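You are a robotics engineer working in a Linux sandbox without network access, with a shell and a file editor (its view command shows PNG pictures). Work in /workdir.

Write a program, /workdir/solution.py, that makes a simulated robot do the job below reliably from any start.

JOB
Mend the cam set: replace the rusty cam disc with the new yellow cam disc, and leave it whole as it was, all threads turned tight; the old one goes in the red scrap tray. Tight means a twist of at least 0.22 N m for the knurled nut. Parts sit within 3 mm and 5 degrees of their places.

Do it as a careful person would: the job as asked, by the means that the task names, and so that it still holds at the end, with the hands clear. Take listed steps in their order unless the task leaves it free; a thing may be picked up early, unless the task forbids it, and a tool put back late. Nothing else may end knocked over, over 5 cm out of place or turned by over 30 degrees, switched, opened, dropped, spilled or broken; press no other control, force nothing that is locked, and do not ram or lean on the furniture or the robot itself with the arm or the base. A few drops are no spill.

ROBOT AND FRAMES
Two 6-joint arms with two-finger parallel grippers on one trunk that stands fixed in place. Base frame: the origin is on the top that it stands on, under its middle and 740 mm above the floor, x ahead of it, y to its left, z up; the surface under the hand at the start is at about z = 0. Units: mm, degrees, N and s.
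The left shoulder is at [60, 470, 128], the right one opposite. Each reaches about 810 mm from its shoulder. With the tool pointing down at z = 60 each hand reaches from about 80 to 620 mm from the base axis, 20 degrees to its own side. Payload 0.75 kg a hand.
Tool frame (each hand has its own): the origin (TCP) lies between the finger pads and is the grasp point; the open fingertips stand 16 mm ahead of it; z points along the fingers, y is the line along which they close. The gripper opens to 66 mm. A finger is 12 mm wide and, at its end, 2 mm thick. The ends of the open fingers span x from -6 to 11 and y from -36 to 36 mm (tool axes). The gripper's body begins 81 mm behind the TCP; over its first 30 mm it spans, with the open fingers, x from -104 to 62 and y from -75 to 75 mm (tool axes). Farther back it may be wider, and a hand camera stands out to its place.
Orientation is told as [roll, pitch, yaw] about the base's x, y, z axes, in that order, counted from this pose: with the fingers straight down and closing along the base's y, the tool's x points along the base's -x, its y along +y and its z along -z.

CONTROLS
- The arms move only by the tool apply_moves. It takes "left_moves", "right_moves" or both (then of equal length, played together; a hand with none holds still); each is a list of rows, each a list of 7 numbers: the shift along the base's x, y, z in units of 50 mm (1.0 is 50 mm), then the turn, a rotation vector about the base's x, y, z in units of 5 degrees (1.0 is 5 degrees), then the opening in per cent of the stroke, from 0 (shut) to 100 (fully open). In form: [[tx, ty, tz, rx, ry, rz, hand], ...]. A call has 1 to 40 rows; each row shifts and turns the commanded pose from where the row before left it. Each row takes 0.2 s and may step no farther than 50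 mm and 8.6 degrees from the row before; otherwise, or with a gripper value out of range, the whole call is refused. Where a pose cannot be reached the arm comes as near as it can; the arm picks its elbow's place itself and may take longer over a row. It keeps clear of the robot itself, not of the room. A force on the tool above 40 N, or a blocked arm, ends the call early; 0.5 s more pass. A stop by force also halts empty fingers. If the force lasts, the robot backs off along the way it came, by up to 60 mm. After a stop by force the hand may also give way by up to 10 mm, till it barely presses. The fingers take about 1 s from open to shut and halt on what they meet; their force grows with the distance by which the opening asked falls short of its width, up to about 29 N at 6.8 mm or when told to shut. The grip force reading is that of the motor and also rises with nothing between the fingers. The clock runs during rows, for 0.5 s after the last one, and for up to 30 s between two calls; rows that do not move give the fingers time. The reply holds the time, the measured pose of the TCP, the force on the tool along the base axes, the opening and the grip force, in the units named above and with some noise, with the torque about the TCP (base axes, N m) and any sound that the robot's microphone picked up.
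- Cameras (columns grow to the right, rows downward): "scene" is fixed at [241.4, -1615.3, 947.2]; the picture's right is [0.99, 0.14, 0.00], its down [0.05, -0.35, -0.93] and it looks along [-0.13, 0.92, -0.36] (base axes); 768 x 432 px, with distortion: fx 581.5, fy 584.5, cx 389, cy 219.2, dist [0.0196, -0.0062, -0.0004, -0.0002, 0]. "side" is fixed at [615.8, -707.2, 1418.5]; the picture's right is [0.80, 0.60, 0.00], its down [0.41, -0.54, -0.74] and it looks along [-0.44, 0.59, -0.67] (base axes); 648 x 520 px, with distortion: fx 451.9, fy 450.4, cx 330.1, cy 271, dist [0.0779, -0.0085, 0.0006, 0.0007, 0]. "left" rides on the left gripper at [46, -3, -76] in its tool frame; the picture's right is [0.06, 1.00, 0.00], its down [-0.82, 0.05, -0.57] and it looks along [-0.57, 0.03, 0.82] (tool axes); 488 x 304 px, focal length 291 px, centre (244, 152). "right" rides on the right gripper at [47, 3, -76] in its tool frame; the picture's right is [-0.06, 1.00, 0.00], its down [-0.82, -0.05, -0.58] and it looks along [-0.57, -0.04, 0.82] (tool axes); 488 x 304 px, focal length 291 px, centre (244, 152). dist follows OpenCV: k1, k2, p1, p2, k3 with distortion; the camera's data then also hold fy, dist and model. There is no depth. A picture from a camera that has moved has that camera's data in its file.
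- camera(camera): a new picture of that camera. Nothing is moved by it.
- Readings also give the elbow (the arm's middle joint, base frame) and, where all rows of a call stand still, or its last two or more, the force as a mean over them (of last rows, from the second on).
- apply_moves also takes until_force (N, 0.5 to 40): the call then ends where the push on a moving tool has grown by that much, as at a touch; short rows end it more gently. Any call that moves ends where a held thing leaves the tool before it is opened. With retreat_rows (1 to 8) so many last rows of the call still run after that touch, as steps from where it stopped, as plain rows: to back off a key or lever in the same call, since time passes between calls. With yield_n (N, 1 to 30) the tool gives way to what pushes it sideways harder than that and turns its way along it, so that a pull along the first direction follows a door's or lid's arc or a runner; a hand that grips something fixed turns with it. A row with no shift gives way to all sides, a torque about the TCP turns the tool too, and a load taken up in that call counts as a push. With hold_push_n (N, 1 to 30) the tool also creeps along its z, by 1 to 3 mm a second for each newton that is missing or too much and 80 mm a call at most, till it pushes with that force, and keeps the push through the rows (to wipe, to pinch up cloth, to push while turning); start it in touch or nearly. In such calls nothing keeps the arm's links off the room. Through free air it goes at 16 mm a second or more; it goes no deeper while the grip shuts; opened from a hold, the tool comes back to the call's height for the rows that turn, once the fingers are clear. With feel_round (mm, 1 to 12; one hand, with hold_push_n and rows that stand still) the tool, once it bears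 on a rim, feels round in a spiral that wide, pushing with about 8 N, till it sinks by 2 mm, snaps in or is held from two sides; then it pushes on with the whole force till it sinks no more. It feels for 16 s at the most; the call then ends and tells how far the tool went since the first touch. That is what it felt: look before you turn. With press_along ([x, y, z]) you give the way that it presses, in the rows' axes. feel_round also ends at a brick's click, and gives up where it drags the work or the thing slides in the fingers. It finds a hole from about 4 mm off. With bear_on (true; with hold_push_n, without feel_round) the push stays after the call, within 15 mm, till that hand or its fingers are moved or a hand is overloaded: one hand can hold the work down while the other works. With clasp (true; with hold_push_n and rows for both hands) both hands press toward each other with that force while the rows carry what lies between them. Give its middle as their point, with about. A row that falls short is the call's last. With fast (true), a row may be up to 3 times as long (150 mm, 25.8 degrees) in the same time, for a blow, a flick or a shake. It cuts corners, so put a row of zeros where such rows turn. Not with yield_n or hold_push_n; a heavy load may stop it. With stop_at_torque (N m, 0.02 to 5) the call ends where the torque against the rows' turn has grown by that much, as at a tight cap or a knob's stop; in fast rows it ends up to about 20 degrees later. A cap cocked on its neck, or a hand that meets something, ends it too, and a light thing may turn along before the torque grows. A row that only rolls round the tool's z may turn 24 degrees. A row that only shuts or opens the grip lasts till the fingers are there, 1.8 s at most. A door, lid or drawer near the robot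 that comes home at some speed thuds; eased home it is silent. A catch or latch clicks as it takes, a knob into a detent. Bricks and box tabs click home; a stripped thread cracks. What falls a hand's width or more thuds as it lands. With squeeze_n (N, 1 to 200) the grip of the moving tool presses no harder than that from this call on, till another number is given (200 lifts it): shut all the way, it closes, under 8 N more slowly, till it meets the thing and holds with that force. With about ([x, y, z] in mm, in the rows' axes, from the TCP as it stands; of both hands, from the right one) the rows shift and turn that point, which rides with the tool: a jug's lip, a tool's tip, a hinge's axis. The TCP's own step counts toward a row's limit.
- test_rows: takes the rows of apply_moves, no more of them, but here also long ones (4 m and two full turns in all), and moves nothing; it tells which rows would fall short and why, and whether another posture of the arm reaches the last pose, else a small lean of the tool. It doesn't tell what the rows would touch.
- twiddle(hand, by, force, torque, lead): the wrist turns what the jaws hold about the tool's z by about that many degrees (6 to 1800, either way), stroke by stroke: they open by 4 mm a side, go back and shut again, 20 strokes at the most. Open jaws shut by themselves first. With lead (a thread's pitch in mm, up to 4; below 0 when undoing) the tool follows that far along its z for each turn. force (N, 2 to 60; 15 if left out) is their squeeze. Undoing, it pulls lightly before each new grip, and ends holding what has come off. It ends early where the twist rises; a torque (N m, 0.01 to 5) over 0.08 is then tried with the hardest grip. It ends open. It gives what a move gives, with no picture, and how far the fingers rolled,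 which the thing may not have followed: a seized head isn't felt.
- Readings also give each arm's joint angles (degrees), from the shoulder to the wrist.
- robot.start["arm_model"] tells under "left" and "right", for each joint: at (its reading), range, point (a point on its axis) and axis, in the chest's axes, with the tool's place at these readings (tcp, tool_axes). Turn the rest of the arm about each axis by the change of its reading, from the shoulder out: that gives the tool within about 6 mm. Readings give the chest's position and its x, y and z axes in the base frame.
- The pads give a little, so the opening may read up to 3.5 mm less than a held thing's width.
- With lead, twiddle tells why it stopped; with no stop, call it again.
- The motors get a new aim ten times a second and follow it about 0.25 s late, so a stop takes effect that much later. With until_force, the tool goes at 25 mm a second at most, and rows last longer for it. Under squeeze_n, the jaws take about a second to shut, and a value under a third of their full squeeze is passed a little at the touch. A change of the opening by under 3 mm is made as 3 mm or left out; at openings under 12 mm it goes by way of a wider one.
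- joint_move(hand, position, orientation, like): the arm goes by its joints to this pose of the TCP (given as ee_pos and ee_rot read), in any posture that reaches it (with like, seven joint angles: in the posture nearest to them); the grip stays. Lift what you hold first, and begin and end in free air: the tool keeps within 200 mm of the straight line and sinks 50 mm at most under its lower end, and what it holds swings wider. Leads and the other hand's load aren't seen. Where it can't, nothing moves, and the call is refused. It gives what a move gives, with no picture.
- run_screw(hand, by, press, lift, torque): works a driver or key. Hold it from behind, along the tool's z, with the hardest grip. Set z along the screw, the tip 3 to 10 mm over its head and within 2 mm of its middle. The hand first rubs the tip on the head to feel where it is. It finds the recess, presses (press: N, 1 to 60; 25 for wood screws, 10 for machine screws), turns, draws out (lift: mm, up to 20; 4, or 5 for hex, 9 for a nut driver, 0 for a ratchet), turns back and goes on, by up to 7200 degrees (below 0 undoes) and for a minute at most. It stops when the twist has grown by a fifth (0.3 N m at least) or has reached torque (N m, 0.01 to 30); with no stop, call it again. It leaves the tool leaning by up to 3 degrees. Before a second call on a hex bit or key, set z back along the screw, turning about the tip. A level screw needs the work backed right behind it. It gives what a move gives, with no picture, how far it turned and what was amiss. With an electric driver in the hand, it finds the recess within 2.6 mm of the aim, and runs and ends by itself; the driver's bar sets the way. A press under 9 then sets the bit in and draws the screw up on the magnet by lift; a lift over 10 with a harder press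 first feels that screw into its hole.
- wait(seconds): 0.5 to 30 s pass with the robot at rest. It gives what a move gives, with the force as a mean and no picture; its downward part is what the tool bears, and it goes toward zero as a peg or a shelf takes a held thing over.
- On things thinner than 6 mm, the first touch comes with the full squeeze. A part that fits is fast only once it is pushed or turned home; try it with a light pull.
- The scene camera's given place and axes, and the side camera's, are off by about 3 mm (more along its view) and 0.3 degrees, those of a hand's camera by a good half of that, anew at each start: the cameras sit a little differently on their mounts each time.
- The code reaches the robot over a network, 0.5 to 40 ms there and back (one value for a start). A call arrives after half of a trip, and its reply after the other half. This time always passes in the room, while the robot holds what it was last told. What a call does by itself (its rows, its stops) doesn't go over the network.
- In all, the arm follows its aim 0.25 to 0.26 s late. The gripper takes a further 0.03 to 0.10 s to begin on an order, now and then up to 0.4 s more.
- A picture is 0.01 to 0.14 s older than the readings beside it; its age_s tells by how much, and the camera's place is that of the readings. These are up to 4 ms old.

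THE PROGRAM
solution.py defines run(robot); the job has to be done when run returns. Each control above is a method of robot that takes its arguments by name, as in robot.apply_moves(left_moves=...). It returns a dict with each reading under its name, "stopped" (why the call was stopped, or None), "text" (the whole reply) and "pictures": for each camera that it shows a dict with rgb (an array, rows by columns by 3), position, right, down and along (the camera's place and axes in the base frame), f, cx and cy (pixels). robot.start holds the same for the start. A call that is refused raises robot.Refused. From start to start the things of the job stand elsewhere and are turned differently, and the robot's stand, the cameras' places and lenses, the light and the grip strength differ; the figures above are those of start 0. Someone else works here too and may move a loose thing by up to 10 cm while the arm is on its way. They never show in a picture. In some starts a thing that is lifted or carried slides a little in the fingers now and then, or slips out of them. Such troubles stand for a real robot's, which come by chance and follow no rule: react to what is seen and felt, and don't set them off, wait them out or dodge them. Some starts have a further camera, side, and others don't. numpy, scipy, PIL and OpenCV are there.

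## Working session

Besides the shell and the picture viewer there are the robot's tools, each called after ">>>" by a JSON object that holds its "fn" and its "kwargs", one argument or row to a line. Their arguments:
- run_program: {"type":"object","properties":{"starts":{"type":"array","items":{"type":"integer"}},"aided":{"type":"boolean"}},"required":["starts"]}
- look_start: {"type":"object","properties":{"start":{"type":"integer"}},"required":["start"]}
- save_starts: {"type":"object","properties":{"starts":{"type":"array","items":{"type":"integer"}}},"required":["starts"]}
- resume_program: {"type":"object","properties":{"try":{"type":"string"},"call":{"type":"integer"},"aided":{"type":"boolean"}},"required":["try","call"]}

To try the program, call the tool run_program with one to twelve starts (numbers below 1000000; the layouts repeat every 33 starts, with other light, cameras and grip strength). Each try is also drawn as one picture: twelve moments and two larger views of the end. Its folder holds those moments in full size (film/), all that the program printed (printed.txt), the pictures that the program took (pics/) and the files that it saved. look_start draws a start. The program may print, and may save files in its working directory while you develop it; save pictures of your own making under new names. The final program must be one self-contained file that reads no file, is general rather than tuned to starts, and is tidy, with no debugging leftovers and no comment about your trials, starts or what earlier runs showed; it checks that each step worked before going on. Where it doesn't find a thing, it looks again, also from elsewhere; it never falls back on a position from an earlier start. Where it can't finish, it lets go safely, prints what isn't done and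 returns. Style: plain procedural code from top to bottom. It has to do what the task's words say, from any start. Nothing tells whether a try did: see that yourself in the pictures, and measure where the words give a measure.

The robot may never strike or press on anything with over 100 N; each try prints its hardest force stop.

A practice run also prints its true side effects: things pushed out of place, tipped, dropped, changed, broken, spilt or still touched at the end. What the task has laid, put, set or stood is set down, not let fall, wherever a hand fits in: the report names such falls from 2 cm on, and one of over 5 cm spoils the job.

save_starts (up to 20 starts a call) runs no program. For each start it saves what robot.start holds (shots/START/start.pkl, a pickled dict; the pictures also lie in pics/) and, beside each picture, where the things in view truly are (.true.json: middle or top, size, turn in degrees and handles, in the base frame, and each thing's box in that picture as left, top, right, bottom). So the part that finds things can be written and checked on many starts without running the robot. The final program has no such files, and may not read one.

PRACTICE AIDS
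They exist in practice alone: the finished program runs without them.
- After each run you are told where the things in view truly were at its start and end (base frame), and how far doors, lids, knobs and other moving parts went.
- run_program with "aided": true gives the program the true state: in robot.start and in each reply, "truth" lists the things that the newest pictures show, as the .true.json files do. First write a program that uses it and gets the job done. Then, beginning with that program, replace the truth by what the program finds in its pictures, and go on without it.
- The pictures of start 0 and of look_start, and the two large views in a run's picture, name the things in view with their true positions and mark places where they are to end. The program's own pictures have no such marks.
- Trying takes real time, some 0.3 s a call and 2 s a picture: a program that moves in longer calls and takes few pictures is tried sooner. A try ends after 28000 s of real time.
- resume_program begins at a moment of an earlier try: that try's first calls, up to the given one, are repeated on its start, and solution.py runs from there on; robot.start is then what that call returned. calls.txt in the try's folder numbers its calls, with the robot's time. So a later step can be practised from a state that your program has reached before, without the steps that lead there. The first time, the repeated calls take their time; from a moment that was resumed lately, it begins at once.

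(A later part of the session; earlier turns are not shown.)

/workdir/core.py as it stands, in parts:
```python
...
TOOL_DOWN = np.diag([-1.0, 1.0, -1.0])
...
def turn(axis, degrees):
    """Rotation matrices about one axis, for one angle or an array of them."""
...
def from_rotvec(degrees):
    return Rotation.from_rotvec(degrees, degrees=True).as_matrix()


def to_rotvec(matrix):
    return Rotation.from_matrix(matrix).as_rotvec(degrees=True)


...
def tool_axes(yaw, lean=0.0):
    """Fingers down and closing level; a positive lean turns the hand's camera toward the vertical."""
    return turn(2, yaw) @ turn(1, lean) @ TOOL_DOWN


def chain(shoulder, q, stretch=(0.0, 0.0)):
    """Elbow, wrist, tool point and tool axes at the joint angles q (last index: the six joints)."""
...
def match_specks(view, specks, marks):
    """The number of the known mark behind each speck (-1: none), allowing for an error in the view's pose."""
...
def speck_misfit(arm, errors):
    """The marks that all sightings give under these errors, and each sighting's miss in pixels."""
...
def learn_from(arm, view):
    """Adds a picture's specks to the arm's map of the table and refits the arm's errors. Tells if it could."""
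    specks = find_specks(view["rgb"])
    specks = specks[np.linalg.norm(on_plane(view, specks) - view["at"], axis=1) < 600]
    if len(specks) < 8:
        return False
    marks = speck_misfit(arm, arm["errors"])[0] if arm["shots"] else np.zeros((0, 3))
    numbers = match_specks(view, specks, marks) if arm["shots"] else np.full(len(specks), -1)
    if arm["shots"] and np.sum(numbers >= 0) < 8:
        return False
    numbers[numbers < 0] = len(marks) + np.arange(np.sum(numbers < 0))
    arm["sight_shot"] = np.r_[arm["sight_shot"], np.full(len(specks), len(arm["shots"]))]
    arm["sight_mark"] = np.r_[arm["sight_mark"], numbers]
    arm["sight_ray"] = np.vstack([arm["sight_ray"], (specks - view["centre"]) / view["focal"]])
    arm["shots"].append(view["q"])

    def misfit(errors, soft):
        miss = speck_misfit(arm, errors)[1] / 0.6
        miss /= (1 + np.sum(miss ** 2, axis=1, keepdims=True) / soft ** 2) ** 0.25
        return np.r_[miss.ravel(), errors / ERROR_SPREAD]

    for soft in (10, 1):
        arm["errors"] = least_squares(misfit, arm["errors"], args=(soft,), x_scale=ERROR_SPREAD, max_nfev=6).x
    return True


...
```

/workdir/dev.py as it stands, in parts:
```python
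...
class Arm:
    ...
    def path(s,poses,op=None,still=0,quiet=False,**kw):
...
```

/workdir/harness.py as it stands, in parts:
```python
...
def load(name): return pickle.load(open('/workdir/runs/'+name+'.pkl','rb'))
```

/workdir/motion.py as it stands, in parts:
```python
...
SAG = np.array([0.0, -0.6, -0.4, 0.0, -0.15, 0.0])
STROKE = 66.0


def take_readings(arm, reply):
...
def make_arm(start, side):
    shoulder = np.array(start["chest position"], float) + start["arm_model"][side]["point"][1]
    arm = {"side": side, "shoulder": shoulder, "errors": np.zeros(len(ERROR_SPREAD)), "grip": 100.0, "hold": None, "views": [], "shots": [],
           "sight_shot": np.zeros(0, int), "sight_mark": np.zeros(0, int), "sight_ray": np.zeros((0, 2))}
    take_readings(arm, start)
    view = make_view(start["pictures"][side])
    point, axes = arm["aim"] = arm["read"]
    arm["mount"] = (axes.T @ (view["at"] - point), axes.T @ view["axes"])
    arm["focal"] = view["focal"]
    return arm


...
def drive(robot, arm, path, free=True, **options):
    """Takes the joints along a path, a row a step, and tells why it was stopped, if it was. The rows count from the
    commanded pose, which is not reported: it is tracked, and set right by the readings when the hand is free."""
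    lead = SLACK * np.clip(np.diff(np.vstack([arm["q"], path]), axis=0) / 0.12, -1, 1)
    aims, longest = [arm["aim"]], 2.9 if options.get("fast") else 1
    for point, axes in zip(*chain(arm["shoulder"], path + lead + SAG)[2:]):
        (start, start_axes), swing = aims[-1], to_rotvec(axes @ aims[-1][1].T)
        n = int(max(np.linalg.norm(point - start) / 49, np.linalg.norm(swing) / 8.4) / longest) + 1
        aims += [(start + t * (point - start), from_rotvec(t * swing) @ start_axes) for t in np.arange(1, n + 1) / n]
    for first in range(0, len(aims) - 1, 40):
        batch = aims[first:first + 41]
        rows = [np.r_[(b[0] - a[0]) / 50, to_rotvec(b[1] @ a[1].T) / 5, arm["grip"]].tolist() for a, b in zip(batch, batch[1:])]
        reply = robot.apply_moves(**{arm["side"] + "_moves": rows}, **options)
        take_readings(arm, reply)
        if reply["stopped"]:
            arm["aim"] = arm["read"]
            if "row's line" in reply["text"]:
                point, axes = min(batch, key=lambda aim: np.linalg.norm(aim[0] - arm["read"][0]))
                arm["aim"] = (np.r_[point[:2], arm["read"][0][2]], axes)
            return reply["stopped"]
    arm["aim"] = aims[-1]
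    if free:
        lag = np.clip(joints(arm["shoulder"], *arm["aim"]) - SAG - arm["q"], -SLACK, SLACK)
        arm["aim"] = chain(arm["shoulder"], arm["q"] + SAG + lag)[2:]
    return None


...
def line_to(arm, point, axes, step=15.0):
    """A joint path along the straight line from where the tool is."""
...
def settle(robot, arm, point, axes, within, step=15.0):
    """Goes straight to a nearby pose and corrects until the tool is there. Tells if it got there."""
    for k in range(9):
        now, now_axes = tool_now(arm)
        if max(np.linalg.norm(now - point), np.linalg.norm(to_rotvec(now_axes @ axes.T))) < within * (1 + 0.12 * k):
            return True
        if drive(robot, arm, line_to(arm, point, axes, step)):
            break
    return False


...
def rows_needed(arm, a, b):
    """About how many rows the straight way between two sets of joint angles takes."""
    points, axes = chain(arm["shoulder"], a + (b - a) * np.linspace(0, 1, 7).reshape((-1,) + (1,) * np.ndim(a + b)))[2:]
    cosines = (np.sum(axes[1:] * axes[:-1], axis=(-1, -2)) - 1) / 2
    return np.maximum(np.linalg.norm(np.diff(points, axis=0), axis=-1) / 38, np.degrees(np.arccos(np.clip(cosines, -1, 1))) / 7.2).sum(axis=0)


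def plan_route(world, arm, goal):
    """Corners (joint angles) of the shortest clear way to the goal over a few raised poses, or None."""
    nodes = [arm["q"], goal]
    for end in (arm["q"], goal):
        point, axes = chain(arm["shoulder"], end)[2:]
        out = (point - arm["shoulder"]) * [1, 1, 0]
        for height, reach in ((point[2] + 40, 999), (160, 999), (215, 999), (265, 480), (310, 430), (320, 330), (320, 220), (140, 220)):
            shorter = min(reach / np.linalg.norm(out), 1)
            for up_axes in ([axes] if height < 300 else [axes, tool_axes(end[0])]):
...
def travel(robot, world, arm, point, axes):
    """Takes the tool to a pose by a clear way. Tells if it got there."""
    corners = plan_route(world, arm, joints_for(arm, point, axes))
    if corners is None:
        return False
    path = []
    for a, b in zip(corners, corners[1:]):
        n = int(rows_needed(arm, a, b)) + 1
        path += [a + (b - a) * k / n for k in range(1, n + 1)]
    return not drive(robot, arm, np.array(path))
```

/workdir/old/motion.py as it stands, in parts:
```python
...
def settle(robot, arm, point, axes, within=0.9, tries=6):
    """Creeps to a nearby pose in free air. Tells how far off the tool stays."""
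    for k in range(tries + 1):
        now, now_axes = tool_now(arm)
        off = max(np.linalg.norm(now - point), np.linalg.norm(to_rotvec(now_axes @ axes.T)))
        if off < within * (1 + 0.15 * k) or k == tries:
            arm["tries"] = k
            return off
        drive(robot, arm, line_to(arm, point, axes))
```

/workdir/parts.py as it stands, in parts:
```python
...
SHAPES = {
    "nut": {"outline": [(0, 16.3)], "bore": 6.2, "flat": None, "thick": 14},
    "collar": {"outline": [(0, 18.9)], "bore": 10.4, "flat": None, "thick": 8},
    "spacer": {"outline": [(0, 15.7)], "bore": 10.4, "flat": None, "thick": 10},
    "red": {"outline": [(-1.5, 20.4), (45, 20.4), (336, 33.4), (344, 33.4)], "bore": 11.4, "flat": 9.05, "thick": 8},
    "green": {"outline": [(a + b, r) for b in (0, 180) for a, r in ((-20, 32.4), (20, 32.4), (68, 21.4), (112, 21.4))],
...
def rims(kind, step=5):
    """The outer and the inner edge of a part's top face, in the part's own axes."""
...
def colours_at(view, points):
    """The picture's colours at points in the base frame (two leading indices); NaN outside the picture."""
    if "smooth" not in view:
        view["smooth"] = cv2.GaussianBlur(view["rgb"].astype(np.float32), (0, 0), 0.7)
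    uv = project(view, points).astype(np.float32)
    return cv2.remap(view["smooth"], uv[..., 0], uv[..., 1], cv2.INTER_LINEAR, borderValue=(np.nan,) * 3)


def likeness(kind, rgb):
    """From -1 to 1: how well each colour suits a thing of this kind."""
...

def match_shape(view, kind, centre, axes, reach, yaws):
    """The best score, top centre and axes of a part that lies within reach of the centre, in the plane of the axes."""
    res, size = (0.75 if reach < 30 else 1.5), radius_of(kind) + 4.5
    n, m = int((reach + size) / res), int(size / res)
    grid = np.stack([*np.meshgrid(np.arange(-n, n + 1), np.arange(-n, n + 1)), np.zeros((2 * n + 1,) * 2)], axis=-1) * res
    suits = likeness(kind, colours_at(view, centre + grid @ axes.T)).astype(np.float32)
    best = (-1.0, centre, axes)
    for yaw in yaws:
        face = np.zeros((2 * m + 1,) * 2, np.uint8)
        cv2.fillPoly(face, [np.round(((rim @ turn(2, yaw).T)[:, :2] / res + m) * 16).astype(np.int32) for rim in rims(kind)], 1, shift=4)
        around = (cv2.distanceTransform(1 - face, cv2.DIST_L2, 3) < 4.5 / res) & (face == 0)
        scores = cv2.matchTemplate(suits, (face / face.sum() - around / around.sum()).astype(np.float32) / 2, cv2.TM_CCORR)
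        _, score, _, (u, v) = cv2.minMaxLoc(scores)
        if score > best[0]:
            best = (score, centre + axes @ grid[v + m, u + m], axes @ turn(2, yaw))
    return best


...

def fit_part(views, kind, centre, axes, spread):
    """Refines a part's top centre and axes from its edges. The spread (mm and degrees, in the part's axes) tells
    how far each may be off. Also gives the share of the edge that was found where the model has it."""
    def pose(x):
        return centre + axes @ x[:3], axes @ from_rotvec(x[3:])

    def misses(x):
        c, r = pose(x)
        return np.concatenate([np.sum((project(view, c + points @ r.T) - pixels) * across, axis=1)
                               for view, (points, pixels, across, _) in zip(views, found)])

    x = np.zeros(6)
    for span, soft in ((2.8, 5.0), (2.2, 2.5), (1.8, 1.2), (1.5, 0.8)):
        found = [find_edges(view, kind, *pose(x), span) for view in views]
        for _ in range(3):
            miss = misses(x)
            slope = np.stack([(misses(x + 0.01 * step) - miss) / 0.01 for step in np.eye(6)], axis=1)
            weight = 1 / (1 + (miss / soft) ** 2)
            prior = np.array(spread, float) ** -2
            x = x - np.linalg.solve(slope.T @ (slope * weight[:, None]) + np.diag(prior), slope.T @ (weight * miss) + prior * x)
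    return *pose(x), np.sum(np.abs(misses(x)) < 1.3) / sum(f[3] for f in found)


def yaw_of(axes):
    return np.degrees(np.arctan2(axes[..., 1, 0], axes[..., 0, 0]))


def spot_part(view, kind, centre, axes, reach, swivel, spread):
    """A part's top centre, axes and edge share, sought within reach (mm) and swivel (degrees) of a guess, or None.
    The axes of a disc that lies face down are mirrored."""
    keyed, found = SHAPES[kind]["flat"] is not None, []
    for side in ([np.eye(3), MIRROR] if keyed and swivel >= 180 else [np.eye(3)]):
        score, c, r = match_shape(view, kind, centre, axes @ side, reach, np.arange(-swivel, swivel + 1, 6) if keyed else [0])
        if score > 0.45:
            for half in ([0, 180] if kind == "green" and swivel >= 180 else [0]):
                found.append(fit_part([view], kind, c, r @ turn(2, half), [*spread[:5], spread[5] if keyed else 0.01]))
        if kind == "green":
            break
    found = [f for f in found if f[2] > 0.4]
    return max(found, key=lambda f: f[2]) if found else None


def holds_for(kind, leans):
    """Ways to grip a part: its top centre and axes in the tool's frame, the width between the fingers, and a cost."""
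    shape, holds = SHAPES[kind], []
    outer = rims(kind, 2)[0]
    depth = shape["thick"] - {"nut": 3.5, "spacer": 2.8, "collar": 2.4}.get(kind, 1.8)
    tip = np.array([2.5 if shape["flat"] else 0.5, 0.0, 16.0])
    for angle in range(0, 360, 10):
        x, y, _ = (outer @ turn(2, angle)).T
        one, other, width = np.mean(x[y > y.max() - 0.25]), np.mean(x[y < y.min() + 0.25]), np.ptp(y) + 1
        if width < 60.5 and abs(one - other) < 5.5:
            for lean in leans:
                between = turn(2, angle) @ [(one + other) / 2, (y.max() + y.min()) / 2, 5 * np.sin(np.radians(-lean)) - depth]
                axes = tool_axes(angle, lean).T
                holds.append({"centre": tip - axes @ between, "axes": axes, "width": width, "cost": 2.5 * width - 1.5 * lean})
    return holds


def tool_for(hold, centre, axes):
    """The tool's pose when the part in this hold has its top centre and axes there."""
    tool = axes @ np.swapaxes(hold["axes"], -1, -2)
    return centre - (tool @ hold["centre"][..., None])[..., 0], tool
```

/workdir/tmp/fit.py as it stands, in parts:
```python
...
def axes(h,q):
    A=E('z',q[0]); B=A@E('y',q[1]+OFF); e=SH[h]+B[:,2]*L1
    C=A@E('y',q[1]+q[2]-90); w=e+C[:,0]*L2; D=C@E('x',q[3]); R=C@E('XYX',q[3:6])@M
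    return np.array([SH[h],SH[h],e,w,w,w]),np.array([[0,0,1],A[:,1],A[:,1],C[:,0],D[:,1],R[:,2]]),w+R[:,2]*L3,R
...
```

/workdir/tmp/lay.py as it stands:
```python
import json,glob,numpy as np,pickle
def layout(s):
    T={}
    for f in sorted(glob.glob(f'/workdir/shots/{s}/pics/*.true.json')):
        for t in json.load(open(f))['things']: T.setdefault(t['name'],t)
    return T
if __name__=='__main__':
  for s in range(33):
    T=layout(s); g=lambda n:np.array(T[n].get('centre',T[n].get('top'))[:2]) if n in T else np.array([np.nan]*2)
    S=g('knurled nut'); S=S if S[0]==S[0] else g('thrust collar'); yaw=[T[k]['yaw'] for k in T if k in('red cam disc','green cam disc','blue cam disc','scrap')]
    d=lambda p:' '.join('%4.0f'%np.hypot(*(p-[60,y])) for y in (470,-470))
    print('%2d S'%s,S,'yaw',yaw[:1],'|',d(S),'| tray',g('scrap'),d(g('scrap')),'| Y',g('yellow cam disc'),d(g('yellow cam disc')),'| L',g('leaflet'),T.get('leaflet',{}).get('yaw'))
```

```bash
cd /workdir && python - <<'E'
import sys; sys.path.insert(0,'tmp')
from lay import *
L=pickle.load(open('tmp/leaf.pkl','rb'))
zs=set()
for s in range(33):
    T=layout(s); g=lambda n:np.array(T[n].get('centre',T[n].get('top'))[:2])
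    S=g('knurled nut')
    pol=lambda p:' '.join('%3.0f@%4.0f'%(np.hypot(*(p-[60,y])),-np.sign(y)*np.degrees(np.arctan2(p[1]-y,p[0]-60))) for y in (470,-470))
    print('%2d S %4.0f %4.0f yaw %4.0f |'%(s,*S,T['scrap']['yaw']),pol(S),'| tray',pol(g('scrap')),'| Y',pol(g('yellow cam disc')),'| L %4.0f %4.0f %4.0f'%tuple(L[s]))
    zs|={(k,v['centre'][2],v.get('tilt')) for k,v in T.items() if 'centre' in v}
print(sorted(zs))
E
df -h /workdir | tail -1
```

```text
 0 S   95 -114 yaw   85 | 585@  87 358@  84 | tray 319@  81 627@  85 | Y 711@  81 263@  65 | L -245 -108   91
 1 S  150 -115 yaw   91 | 592@  81 366@  76 | tray 324@  76 630@  83 | Y 725@  83 240@  67 | L -176 -132   87
 2 S  117  -66 yaw   97 | 539@  84 408@  82 | tray 269@  87 671@  89 | Y 610@  93 332@  95 | L -221   14  100
 3 S   99 -117 yaw   91 | 588@  86 355@  84 | tray 318@  85 624@  88 | Y 692@  87 251@  82 | L -195 -168   89
 4 S  107 -125 yaw   92 | 597@  85 348@  82 | tray 327@  85 615@  87 | Y 753@  86 196@  75 | L -195  -59   99
 5 S  122  -50 yaw   89 | 524@  83 425@  82 | tray 256@  77 692@  85 | Y 670@  81 295@  70 | L -213  -99   89
 6 S  105  -99 yaw   84 | 571@  85 374@  83 | tray 307@  78 643@  84 | Y 693@  85 258@  75 | L -208 -143   86
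 7 S   97 -108 yaw   86 | 579@  86 364@  84 | tray 311@  82 634@  86 | Y 739@  94 209@ 104 | L -195    9   93
 8 S  191 -165 yaw  -45 | 648@  78 332@  67 | tray 884@  68 349@  20 | Y 537@  68 489@  65 | L  501   -8  -45
 9 S   67 -112 yaw   86 | 582@  89 358@  89 | tray 312@  87 628@  89 | Y 739@  94 211@ 106 | L -205 -100   98
10 S   99  -81 yaw   94 | 552@  86 391@  84 | tray 282@  88 658@  89 | Y 484@  74 494@  74 | L -227 -133  104
11 S  104  -99 yaw   92 | 571@  86 374@  83 | tray 300@  85 641@  88 | Y 734@  80 255@  59 | L -235 -118   74
12 S  348  -65 yaw  136 | 608@  62 497@  55 | tray 366@  76 590@  82 | Y 629@  50 607@  49 | L  214 -233  136
13 S  144    3 yaw   52 | 474@  80 480@  80 | tray 347@  46 733@  71 | Y 604@  76 383@  68 | L -163  106   59
14 S  108  -34 yaw   93 | 506@  85 439@  84 | tray 236@  84 705@  88 | Y 588@  94 357@  97 | L -215 -156   75
15 S  112 -121 yaw   84 | 593@  85 353@  82 | tray 329@  77 623@  83 | Y 644@  94 301@  98 | L -222  -48   91
16 S   90  -71 yaw   85 | 542@  87 400@  86 | tray 274@  81 670@  86 | Y 731@  82 242@  64 | L -189   38   75
17 S  108  -81 yaw   94 | 553@  85 392@  83 | tray 283@  86 658@  88 | Y 732@  83 229@  69 | L -233 -141  108
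18 S  103 -100 yaw   88 | 572@  86 372@  83 | tray 302@  82 642@  86 | Y 750@  79 245@  56 | L -181  -86   86
19 S  145    0 yaw   50 | 478@  80 478@  80 | tray 360@  46 728@  70 | Y 700@  79 287@  62 | L -160  116   38
20 S  297   -9 yaw   49 | 534@  64 518@  63 | tray 486@  33 785@  59 | Y 573@  77 401@  72 | L  176  222   46
21 S  138  -13 yaw   43 | 489@  81 464@  80 | tray 396@  47 702@  68 | Y 570@  91 370@  91 | L -129  122   44
22 S  131  -71 yaw   85 | 546@  83 405@  80 | tray 284@  72 675@  83 | Y 653@  84 299@  77 | L -215  -19   80
23 S  189 -161 yaw  -49 | 644@  78 335@  67 | tray 886@  69 332@  20 | Y 530@  81 425@  79 | L  409  -54  -42
24 S  132  -14 yaw   38 | 489@  82 462@  81 | tray 416@  48 689@  66 | Y 628@  81 334@  73 | L -133  141   33
25 S  346   84 yaw   46 | 480@  53 623@  63 | tray 504@  22 887@  58 | Y 572@  63 505@  59 | L  184  240   40
26 S  347 -109 yaw  137 | 646@  64 461@  52 | tray 411@  78 543@  81 | Y 655@  53 579@  46 | L  218 -276  146
27 S  320   73 yaw  -94 | 475@  57 602@  64 | tray 712@  69 370@  48 | Y 577@  45 673@  52 | L  686   46  266
28 S  336  -50 yaw  136 | 589@  62 503@  57 | tray 349@  78 603@  83 | Y 702@  61 467@  44 | L  244 -338  150
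29 S  284  -53 yaw  139 | 569@  67 473@  62 | tray 355@  88 585@  89 | Y 469@  52 636@  63 | L  163 -283  155
30 S  316  -55 yaw  136 | 584@  64 488@  58 | tray 349@  81 599@  85 | Y 670@  56 534@  46 | L  166 -236  137
31 S  121  -17 yaw   88 | 491@  83 457@  82 | tray 225@  74 726@  85 | Y 695@  85 255@  76 | L -167   52   87
32 S  121  -97 yaw   88 | 570@  84 378@  81 | tray 303@  79 646@  85 | Y 706@  95 244@ 104 | L -196   51   79
[('blue cam disc', 34.0, 0), ('cam spacer', 43.0, 0), ('green cam disc', 70.0, 0), ('knurled nut', 107.0, 0), ('leaflet', 133.0, 0), ('red cam disc', 88.0, 0), ('red scrap tray', 15.0, 0), ('rusty cam disc', 52.0, 0), ('thrust collar', 96.0, 0), ('yellow cam disc', 4.0, 0)]
/dev/vda        252G  1.9G   80G   3% /
```

```bash
cd /workdir && python - <<'E'
import re
p=open('parts.py').read()
p=p.replace('''def match_shape(view, kind, centre, axes, reach, yaws):
    """The best score, top centre and axes of a part that lies within reach of the centre, in the plane of the axes."""''','''def match_shape(views, kind, centre, axes, reach, yaws, others=()):
    """The best score, top centre and axes of a part that lies within reach of the centre, in the plane of the axes.
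    The places of other parts are left out."""''')
p=p.replace('''    suits = likeness(kind, colours_at(view, centre + grid @ axes.T)).astype(np.float32)
''','''    points = centre + grid @ axes.T
    suits = np.mean([likeness(kind, colours_at(view, points)) for view in views], axis=0).astype(np.float32)
    for other in others:
        suits[np.linalg.norm((points - other)[..., :2], axis=-1) < 17] = -1
''')
p=p.replace('''def fit_part(views, kind, centre, axes, spread):
    """Refines a part's top centre and axes from its edges. The spread (mm and degrees, in the part's axes) tells
    how far each may be off. Also gives the share of the edge that was found where the model has it."""
    def pose(x):
        return centre + axes @ x[:3], axes @ from_rotvec(x[3:])
''','''def fit_part(views, kind, centre, axes, spread, frame=np.eye(3)):
    """Refines a part's top centre and axes from its edges. The spread (mm and degrees, in the frame's axes) tells
    how far each may be off. Also gives the share of the edge that was found where the model has it."""
    def pose(x):
        return centre + frame @ x[:3], from_rotvec(frame @ x[3:]) @ axes
''')
p=p.replace('''def spot_part(view, kind, centre, axes, reach, swivel, spread):''','''def spot_part(view, kind, centre, axes, reach, swivel, spread, frame=np.eye(3), others=()):''')
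p=p.replace('''match_shape(view, kind, centre, axes @ side, reach, np.arange(-swivel, swivel + 1, 6) if keyed else [0])''','''match_shape([view], kind, centre, axes @ side, reach, np.arange(-swivel, swivel + 1, 6) if keyed else [0], others)''')
p=p.replace('''[*spread[:5], spread[5] if keyed else 0.01]))
        if kind == "green":''','''[*spread[:5], spread[5] if keyed else 0.01], frame))
        if kind in ("green", "rusty"):''')
open('parts.py','w').write(p)

m=open('motion.py').read()
m=m.replace('''    """Takes the joints along a path, a row a step, and tells why it was stopped, if it was. The rows count from the
    commanded pose, which is not reported: it is tracked, and set right by the readings when the hand is free."""''','''    """Takes the joints along a path, a row a step, and tells if a stop that was asked for ended it. The rows count
    from the commanded pose, which is not reported: it is tracked, and set right by the readings when the hand is free."""''')
m=m.replace('''                arm["aim"] = (np.r_[point[:2], arm["read"][0][2]], axes)
            return reply["stopped"]
    arm["aim"] = aims[-1]
''','''                arm["aim"] = (np.r_[point[:2], arm["read"][0][2]], axes)
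            if "left the tool" in reply["stopped"] or not options.keys() & {"until_force", "stop_at_torque"}:
                raise RuntimeError(reply["stopped"])
            return True
    arm["aim"] = aims[-1]
''')
m=m.replace('''        arm["aim"] = chain(arm["shoulder"], arm["q"] + SAG + lag)[2:]
    return None''','''        arm["aim"] = chain(arm["shoulder"], arm["q"] + SAG + lag)[2:]
    return False''')
m=m.replace('''    """Goes straight to a nearby pose and corrects until the tool is there. Tells if it got there."""''','''    """Goes straight to a nearby pose and corrects until the tool is there."""''')
m=m.replace('''            return True
        if drive(robot, arm, line_to(arm, point, axes, step)):
            break
    return False
''','''            return
        drive(robot, arm, line_to(arm, point, axes, step))
''')
m=m.replace('''    """Takes the tool to a pose by a clear way. Tells if it got there."""''','''    """Takes the tool to a pose by a clear way. Tells if there was one."""''')
m=m.replace('''    return not drive(robot, arm, np.array(path))''','''    drive(robot, arm, np.array(path))
    return True''')
m=m.replace('''    point, axes = arm["aim"] = arm["read"]
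''','''    point, axes = arm["aim"] = arm["home"] = arm["read"]
''')
open('motion.py','w').write(m)
E
grep -h "stopped\|Stopped\|\[.* t=" runs/01[1-5]_start0/printed.txt | sed 's/^ *\[[0-9]* t=[0-9.]* //' | sed 's/[0-9.-]\+/N/g' | sort | uniq -c | sort -rn | head -20
```

```text
     13 apply_moves] ["stopped in row N (right hand): the force on the tool changed by as much as was asked; the commanded pose now lies on the row's line, as far along as the tool got"] 
      2 [N t=N] down tool [ N N    N] aimNread [N N N] F [N N  N] M [ N N N] op N N
      1 apply_moves] ['stopped in row N (right hand): the torque grew by the amount asked; the commanded pose is now the measured one'] 
      1 apply_moves] ['stopped in row N (right hand): the held thing left the tool; the commanded pose is now the measured one'] 
      1 [N t=N] stroke tool [ N N  N] aimNread [N N N] F [N N N] M [N  N N] op N N
      1 [N t=N] stroke tool [ N N  N] aimNread [N N N] F [N N N] M [ N N  N] op N N
      1 [N t=N] stroke tool [ N N  N] aimNread [N N N] F [N  N  N ] M [ N N  N] op N N
      1 [N t=N] stroke tool [ N N  N] aimNread [N N N] F [ N  N N] M [N  N  N] op N N
      1 [N t=N] stroke tool [ N N  N] aimNread [N N N] F [ N  N N ] M [N  N   N] op N N
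      1 [N t=N] stroke tool [ N N  N] aimNread [N N N ] F [N N N] M [ N N  N] op N N
      1 [N t=N] stroke tool [ N N  N] aimNread [N N N ] F [N  N N] M [N N   N] op N N
      1 [N t=N] stroke tool [ N N  N] aimNread [N  N  N] F [ N N N] M [ N N  N] op N N
      1 [N t=N] stroke tool [ N N  N] aimNread [N  N  N] F [ N N  N] M [N  N  N] op N N
      1 [N t=N] stroke tool [ N N  N] aimNread [N  N  N] F [ N  N N] M [N N   N] op N N
      1 [N t=N] stroke tool [ N N  N] aimNread [N  N   N] F [N N  N ] M [N   N N] op N N
      1 [N t=N] stroke tool [ N N  N ] aimNread [N  N  N] F [ N N N] M [ N N   N] op N N
      1 [N t=N] shut tool [N N  N] aimNread [N N N] F [N N  N] M [N  N    N] op N N
      1 [N t=N] shut tool [N N    N] aimNread [N  N N] F [ N N  N] M [ N N  N] op N N
      1 [N t=N] shut tool [ N N  N] aimNread [N  N  N] F [ N N  N] M [ N N  N] op N N
      1 [N t=N] shut tool [ N N  N] aimNread [N  N  N] F [ N N  N] M [ N  N  N] op N N
```

```bash
cd /workdir && python - <<'E'
c=open('core.py').read()
old=c[c.index('    marks = speck_misfit(arm, arm["errors"])[0] if arm["shots"]'):c.index('    def misfit(errors, soft):')]
new='''    marks = speck_misfit(arm, arm["errors"])[0] if arm["shots"] else np.zeros((0, 3))
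    numbers = match_specks(view, specks, marks) if arm["shots"] else np.full(len(specks), -1)
    linked = np.sum(numbers >= 0) >= 8
    new = (numbers < 0) | ~linked
    numbers[new] = len(marks) + np.arange(new.sum())
    arm["sight_shot"] = np.r_[arm["sight_shot"], np.full(len(specks), len(arm["shots"]))]
    arm["sight_mark"] = np.r_[arm["sight_mark"], numbers]
    arm["sight_ray"] = np.vstack([arm["sight_ray"], (specks - view["centre"]) / view["focal"]])
    arm["shots"].append(view["q"])

'''
c=c.replace(old,new).replace('''max_nfev=6).x
    return True''','''max_nfev=6).x
    return bool(linked)''').replace('''refits the arm's errors. Tells if it could."""''','''refits the arm's errors. Tells if it knew enough of them."""''')
open('core.py','w').write(c)

m=open('motion.py').read()
m=m.replace('''        if max(np.linalg.norm(now - point), np.linalg.norm(to_rotvec(now_axes @ axes.T))) < within * (1 + 0.12 * k):
            return
''','''        off = max(np.linalg.norm(now - point), np.linalg.norm(to_rotvec(now_axes @ axes.T)))
        if off < within * (1 + 0.12 * k):
            return
        if off > 5 and k > 1:
            raise RuntimeError("the hand is held back")
''')
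m=m.replace('''    path = []
    for a, b in zip(corners, corners[1:]):
        n = int(rows_needed(arm, a, b)) + 1
        path += [a + (b - a) * k / n for k in range(1, n + 1)]
    drive(robot, arm, np.array(path))
    return True''','''    follow(robot, arm, corners[1:])
    return True''')
m=m.replace('''def plan_route(''','''def follow(robot, arm, corners):
    """Goes by the joints from corner to corner."""
    path = []
    for a, b in zip([arm["q"], *corners], corners):
        n = int(rows_needed(arm, a, b)) + 1
        path += [a + (b - a) * k / n for k in range(1, n + 1)]
    drive(robot, arm, np.array(path))


def plan_route(''')
m=m.replace('''    point, axes = arm["aim"] = arm["home"] = arm["read"]
''','''    point, axes = arm["aim"] = arm["read"]
    arm["home"] = (np.r_[point[:2], HIGH], axes)
''').replace('STROKE = 66.0\n','STROKE = 66.0\nHIGH = 310.0  # at this height the fingers pass over everything on the table\n')
m=m.replace('"grip": 100.0, "hold": None, "views": [], "shots": [],','"grip": 100.0, "hold": None, "views": [], "tuned": False, "shots": [],')
open('motion.py','w').write(m)

p=open('parts.py').read()
old=p[p.index('def holds_for'):]
new='''def holds_for(kind, leans):
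    """Ways to grip a part: its top centre and axes in the tool's frame, the width between the fingers, and a cost."""
    shape, holds = SHAPES[kind], []
    outer = rims(kind, 2)[0]
    depth = shape["thick"] - {"nut": 3.5, "spacer": 2.8, "collar": 2.4}.get(kind, 1.8)
    tip = np.array([2.5 if shape["flat"] else 0.5, 0.0, 16.0])
    for angle in range(0, 360, 10):
        x, y, _ = (outer @ turn(2, angle)).T
        one, other, width = np.mean(x[y > y.max() - 0.25]), np.mean(x[y < y.min() + 0.25]), np.ptp(y) + 1
        if width < 60.5 and abs(one - other) < 5.5:
            for lean in leans:
                between = turn(2, angle) @ [(one + other) / 2, (y.max() + y.min()) / 2, 5 * np.sin(np.radians(-lean)) - depth]
                axes = tool_axes(angle, lean).T
                holds.append({"centre": tip - axes @ between, "axes": axes, "width": width, "cost": 2.5 * width - 1.5 * lean})
    return {key: np.array([hold[key] for hold in holds]) for key in holds[0]}


def tool_for(hold, centre, axes):
    """The tool's pose when the part in this hold (or in each of several) has its top centre and axes there."""
    tool = axes @ np.swapaxes(hold["axes"], -1, -2)
    return centre - (tool @ hold["centre"][..., None])[..., 0], tool
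'''
open('parts.py','w').write(p.replace(old,new))
from parts import *
np.set_printoptions(precision=1,suppress=True,linewidth=220)
for k in ('red','green','yellow'):
    h=holds_for(k,[0]); a=yaw_of(np.swapaxes(h['axes'],-1,-2)@TOOL_DOWN)%360
    print(k,[(int(round(x)),round(w,1)) for x,w in zip(a,h['width']) if x<179])
E
```

```text
red [(0, np.float64(54.1)), (10, np.float64(55.0)), (20, np.float64(55.9)), (30, np.float64(56.8)), (40, np.float64(57.7)), (50, np.float64(58.6)), (60, np.float64(59.4)), (70, np.float64(60.1)), (80, np.float64(60.3)), (130, np.float64(49.7)), (140, np.float64(50.6)), (150, np.float64(51.4)), (160, np.float64(52.3)), (170, np.float64(53.2))]
green [(0, np.float64(43.8))]
yellow [(0, np.float64(51.7)), (10, np.float64(51.7)), (60, np.float64(58.7)), (70, np.float64(58.9)), (80, np.float64(58.9)), (90, np.float64(58.9)), (100, np.float64(58.9)), (110, np.float64(58.9)), (120, np.float64(58.7)), (170, np.float64(51.7))]
```

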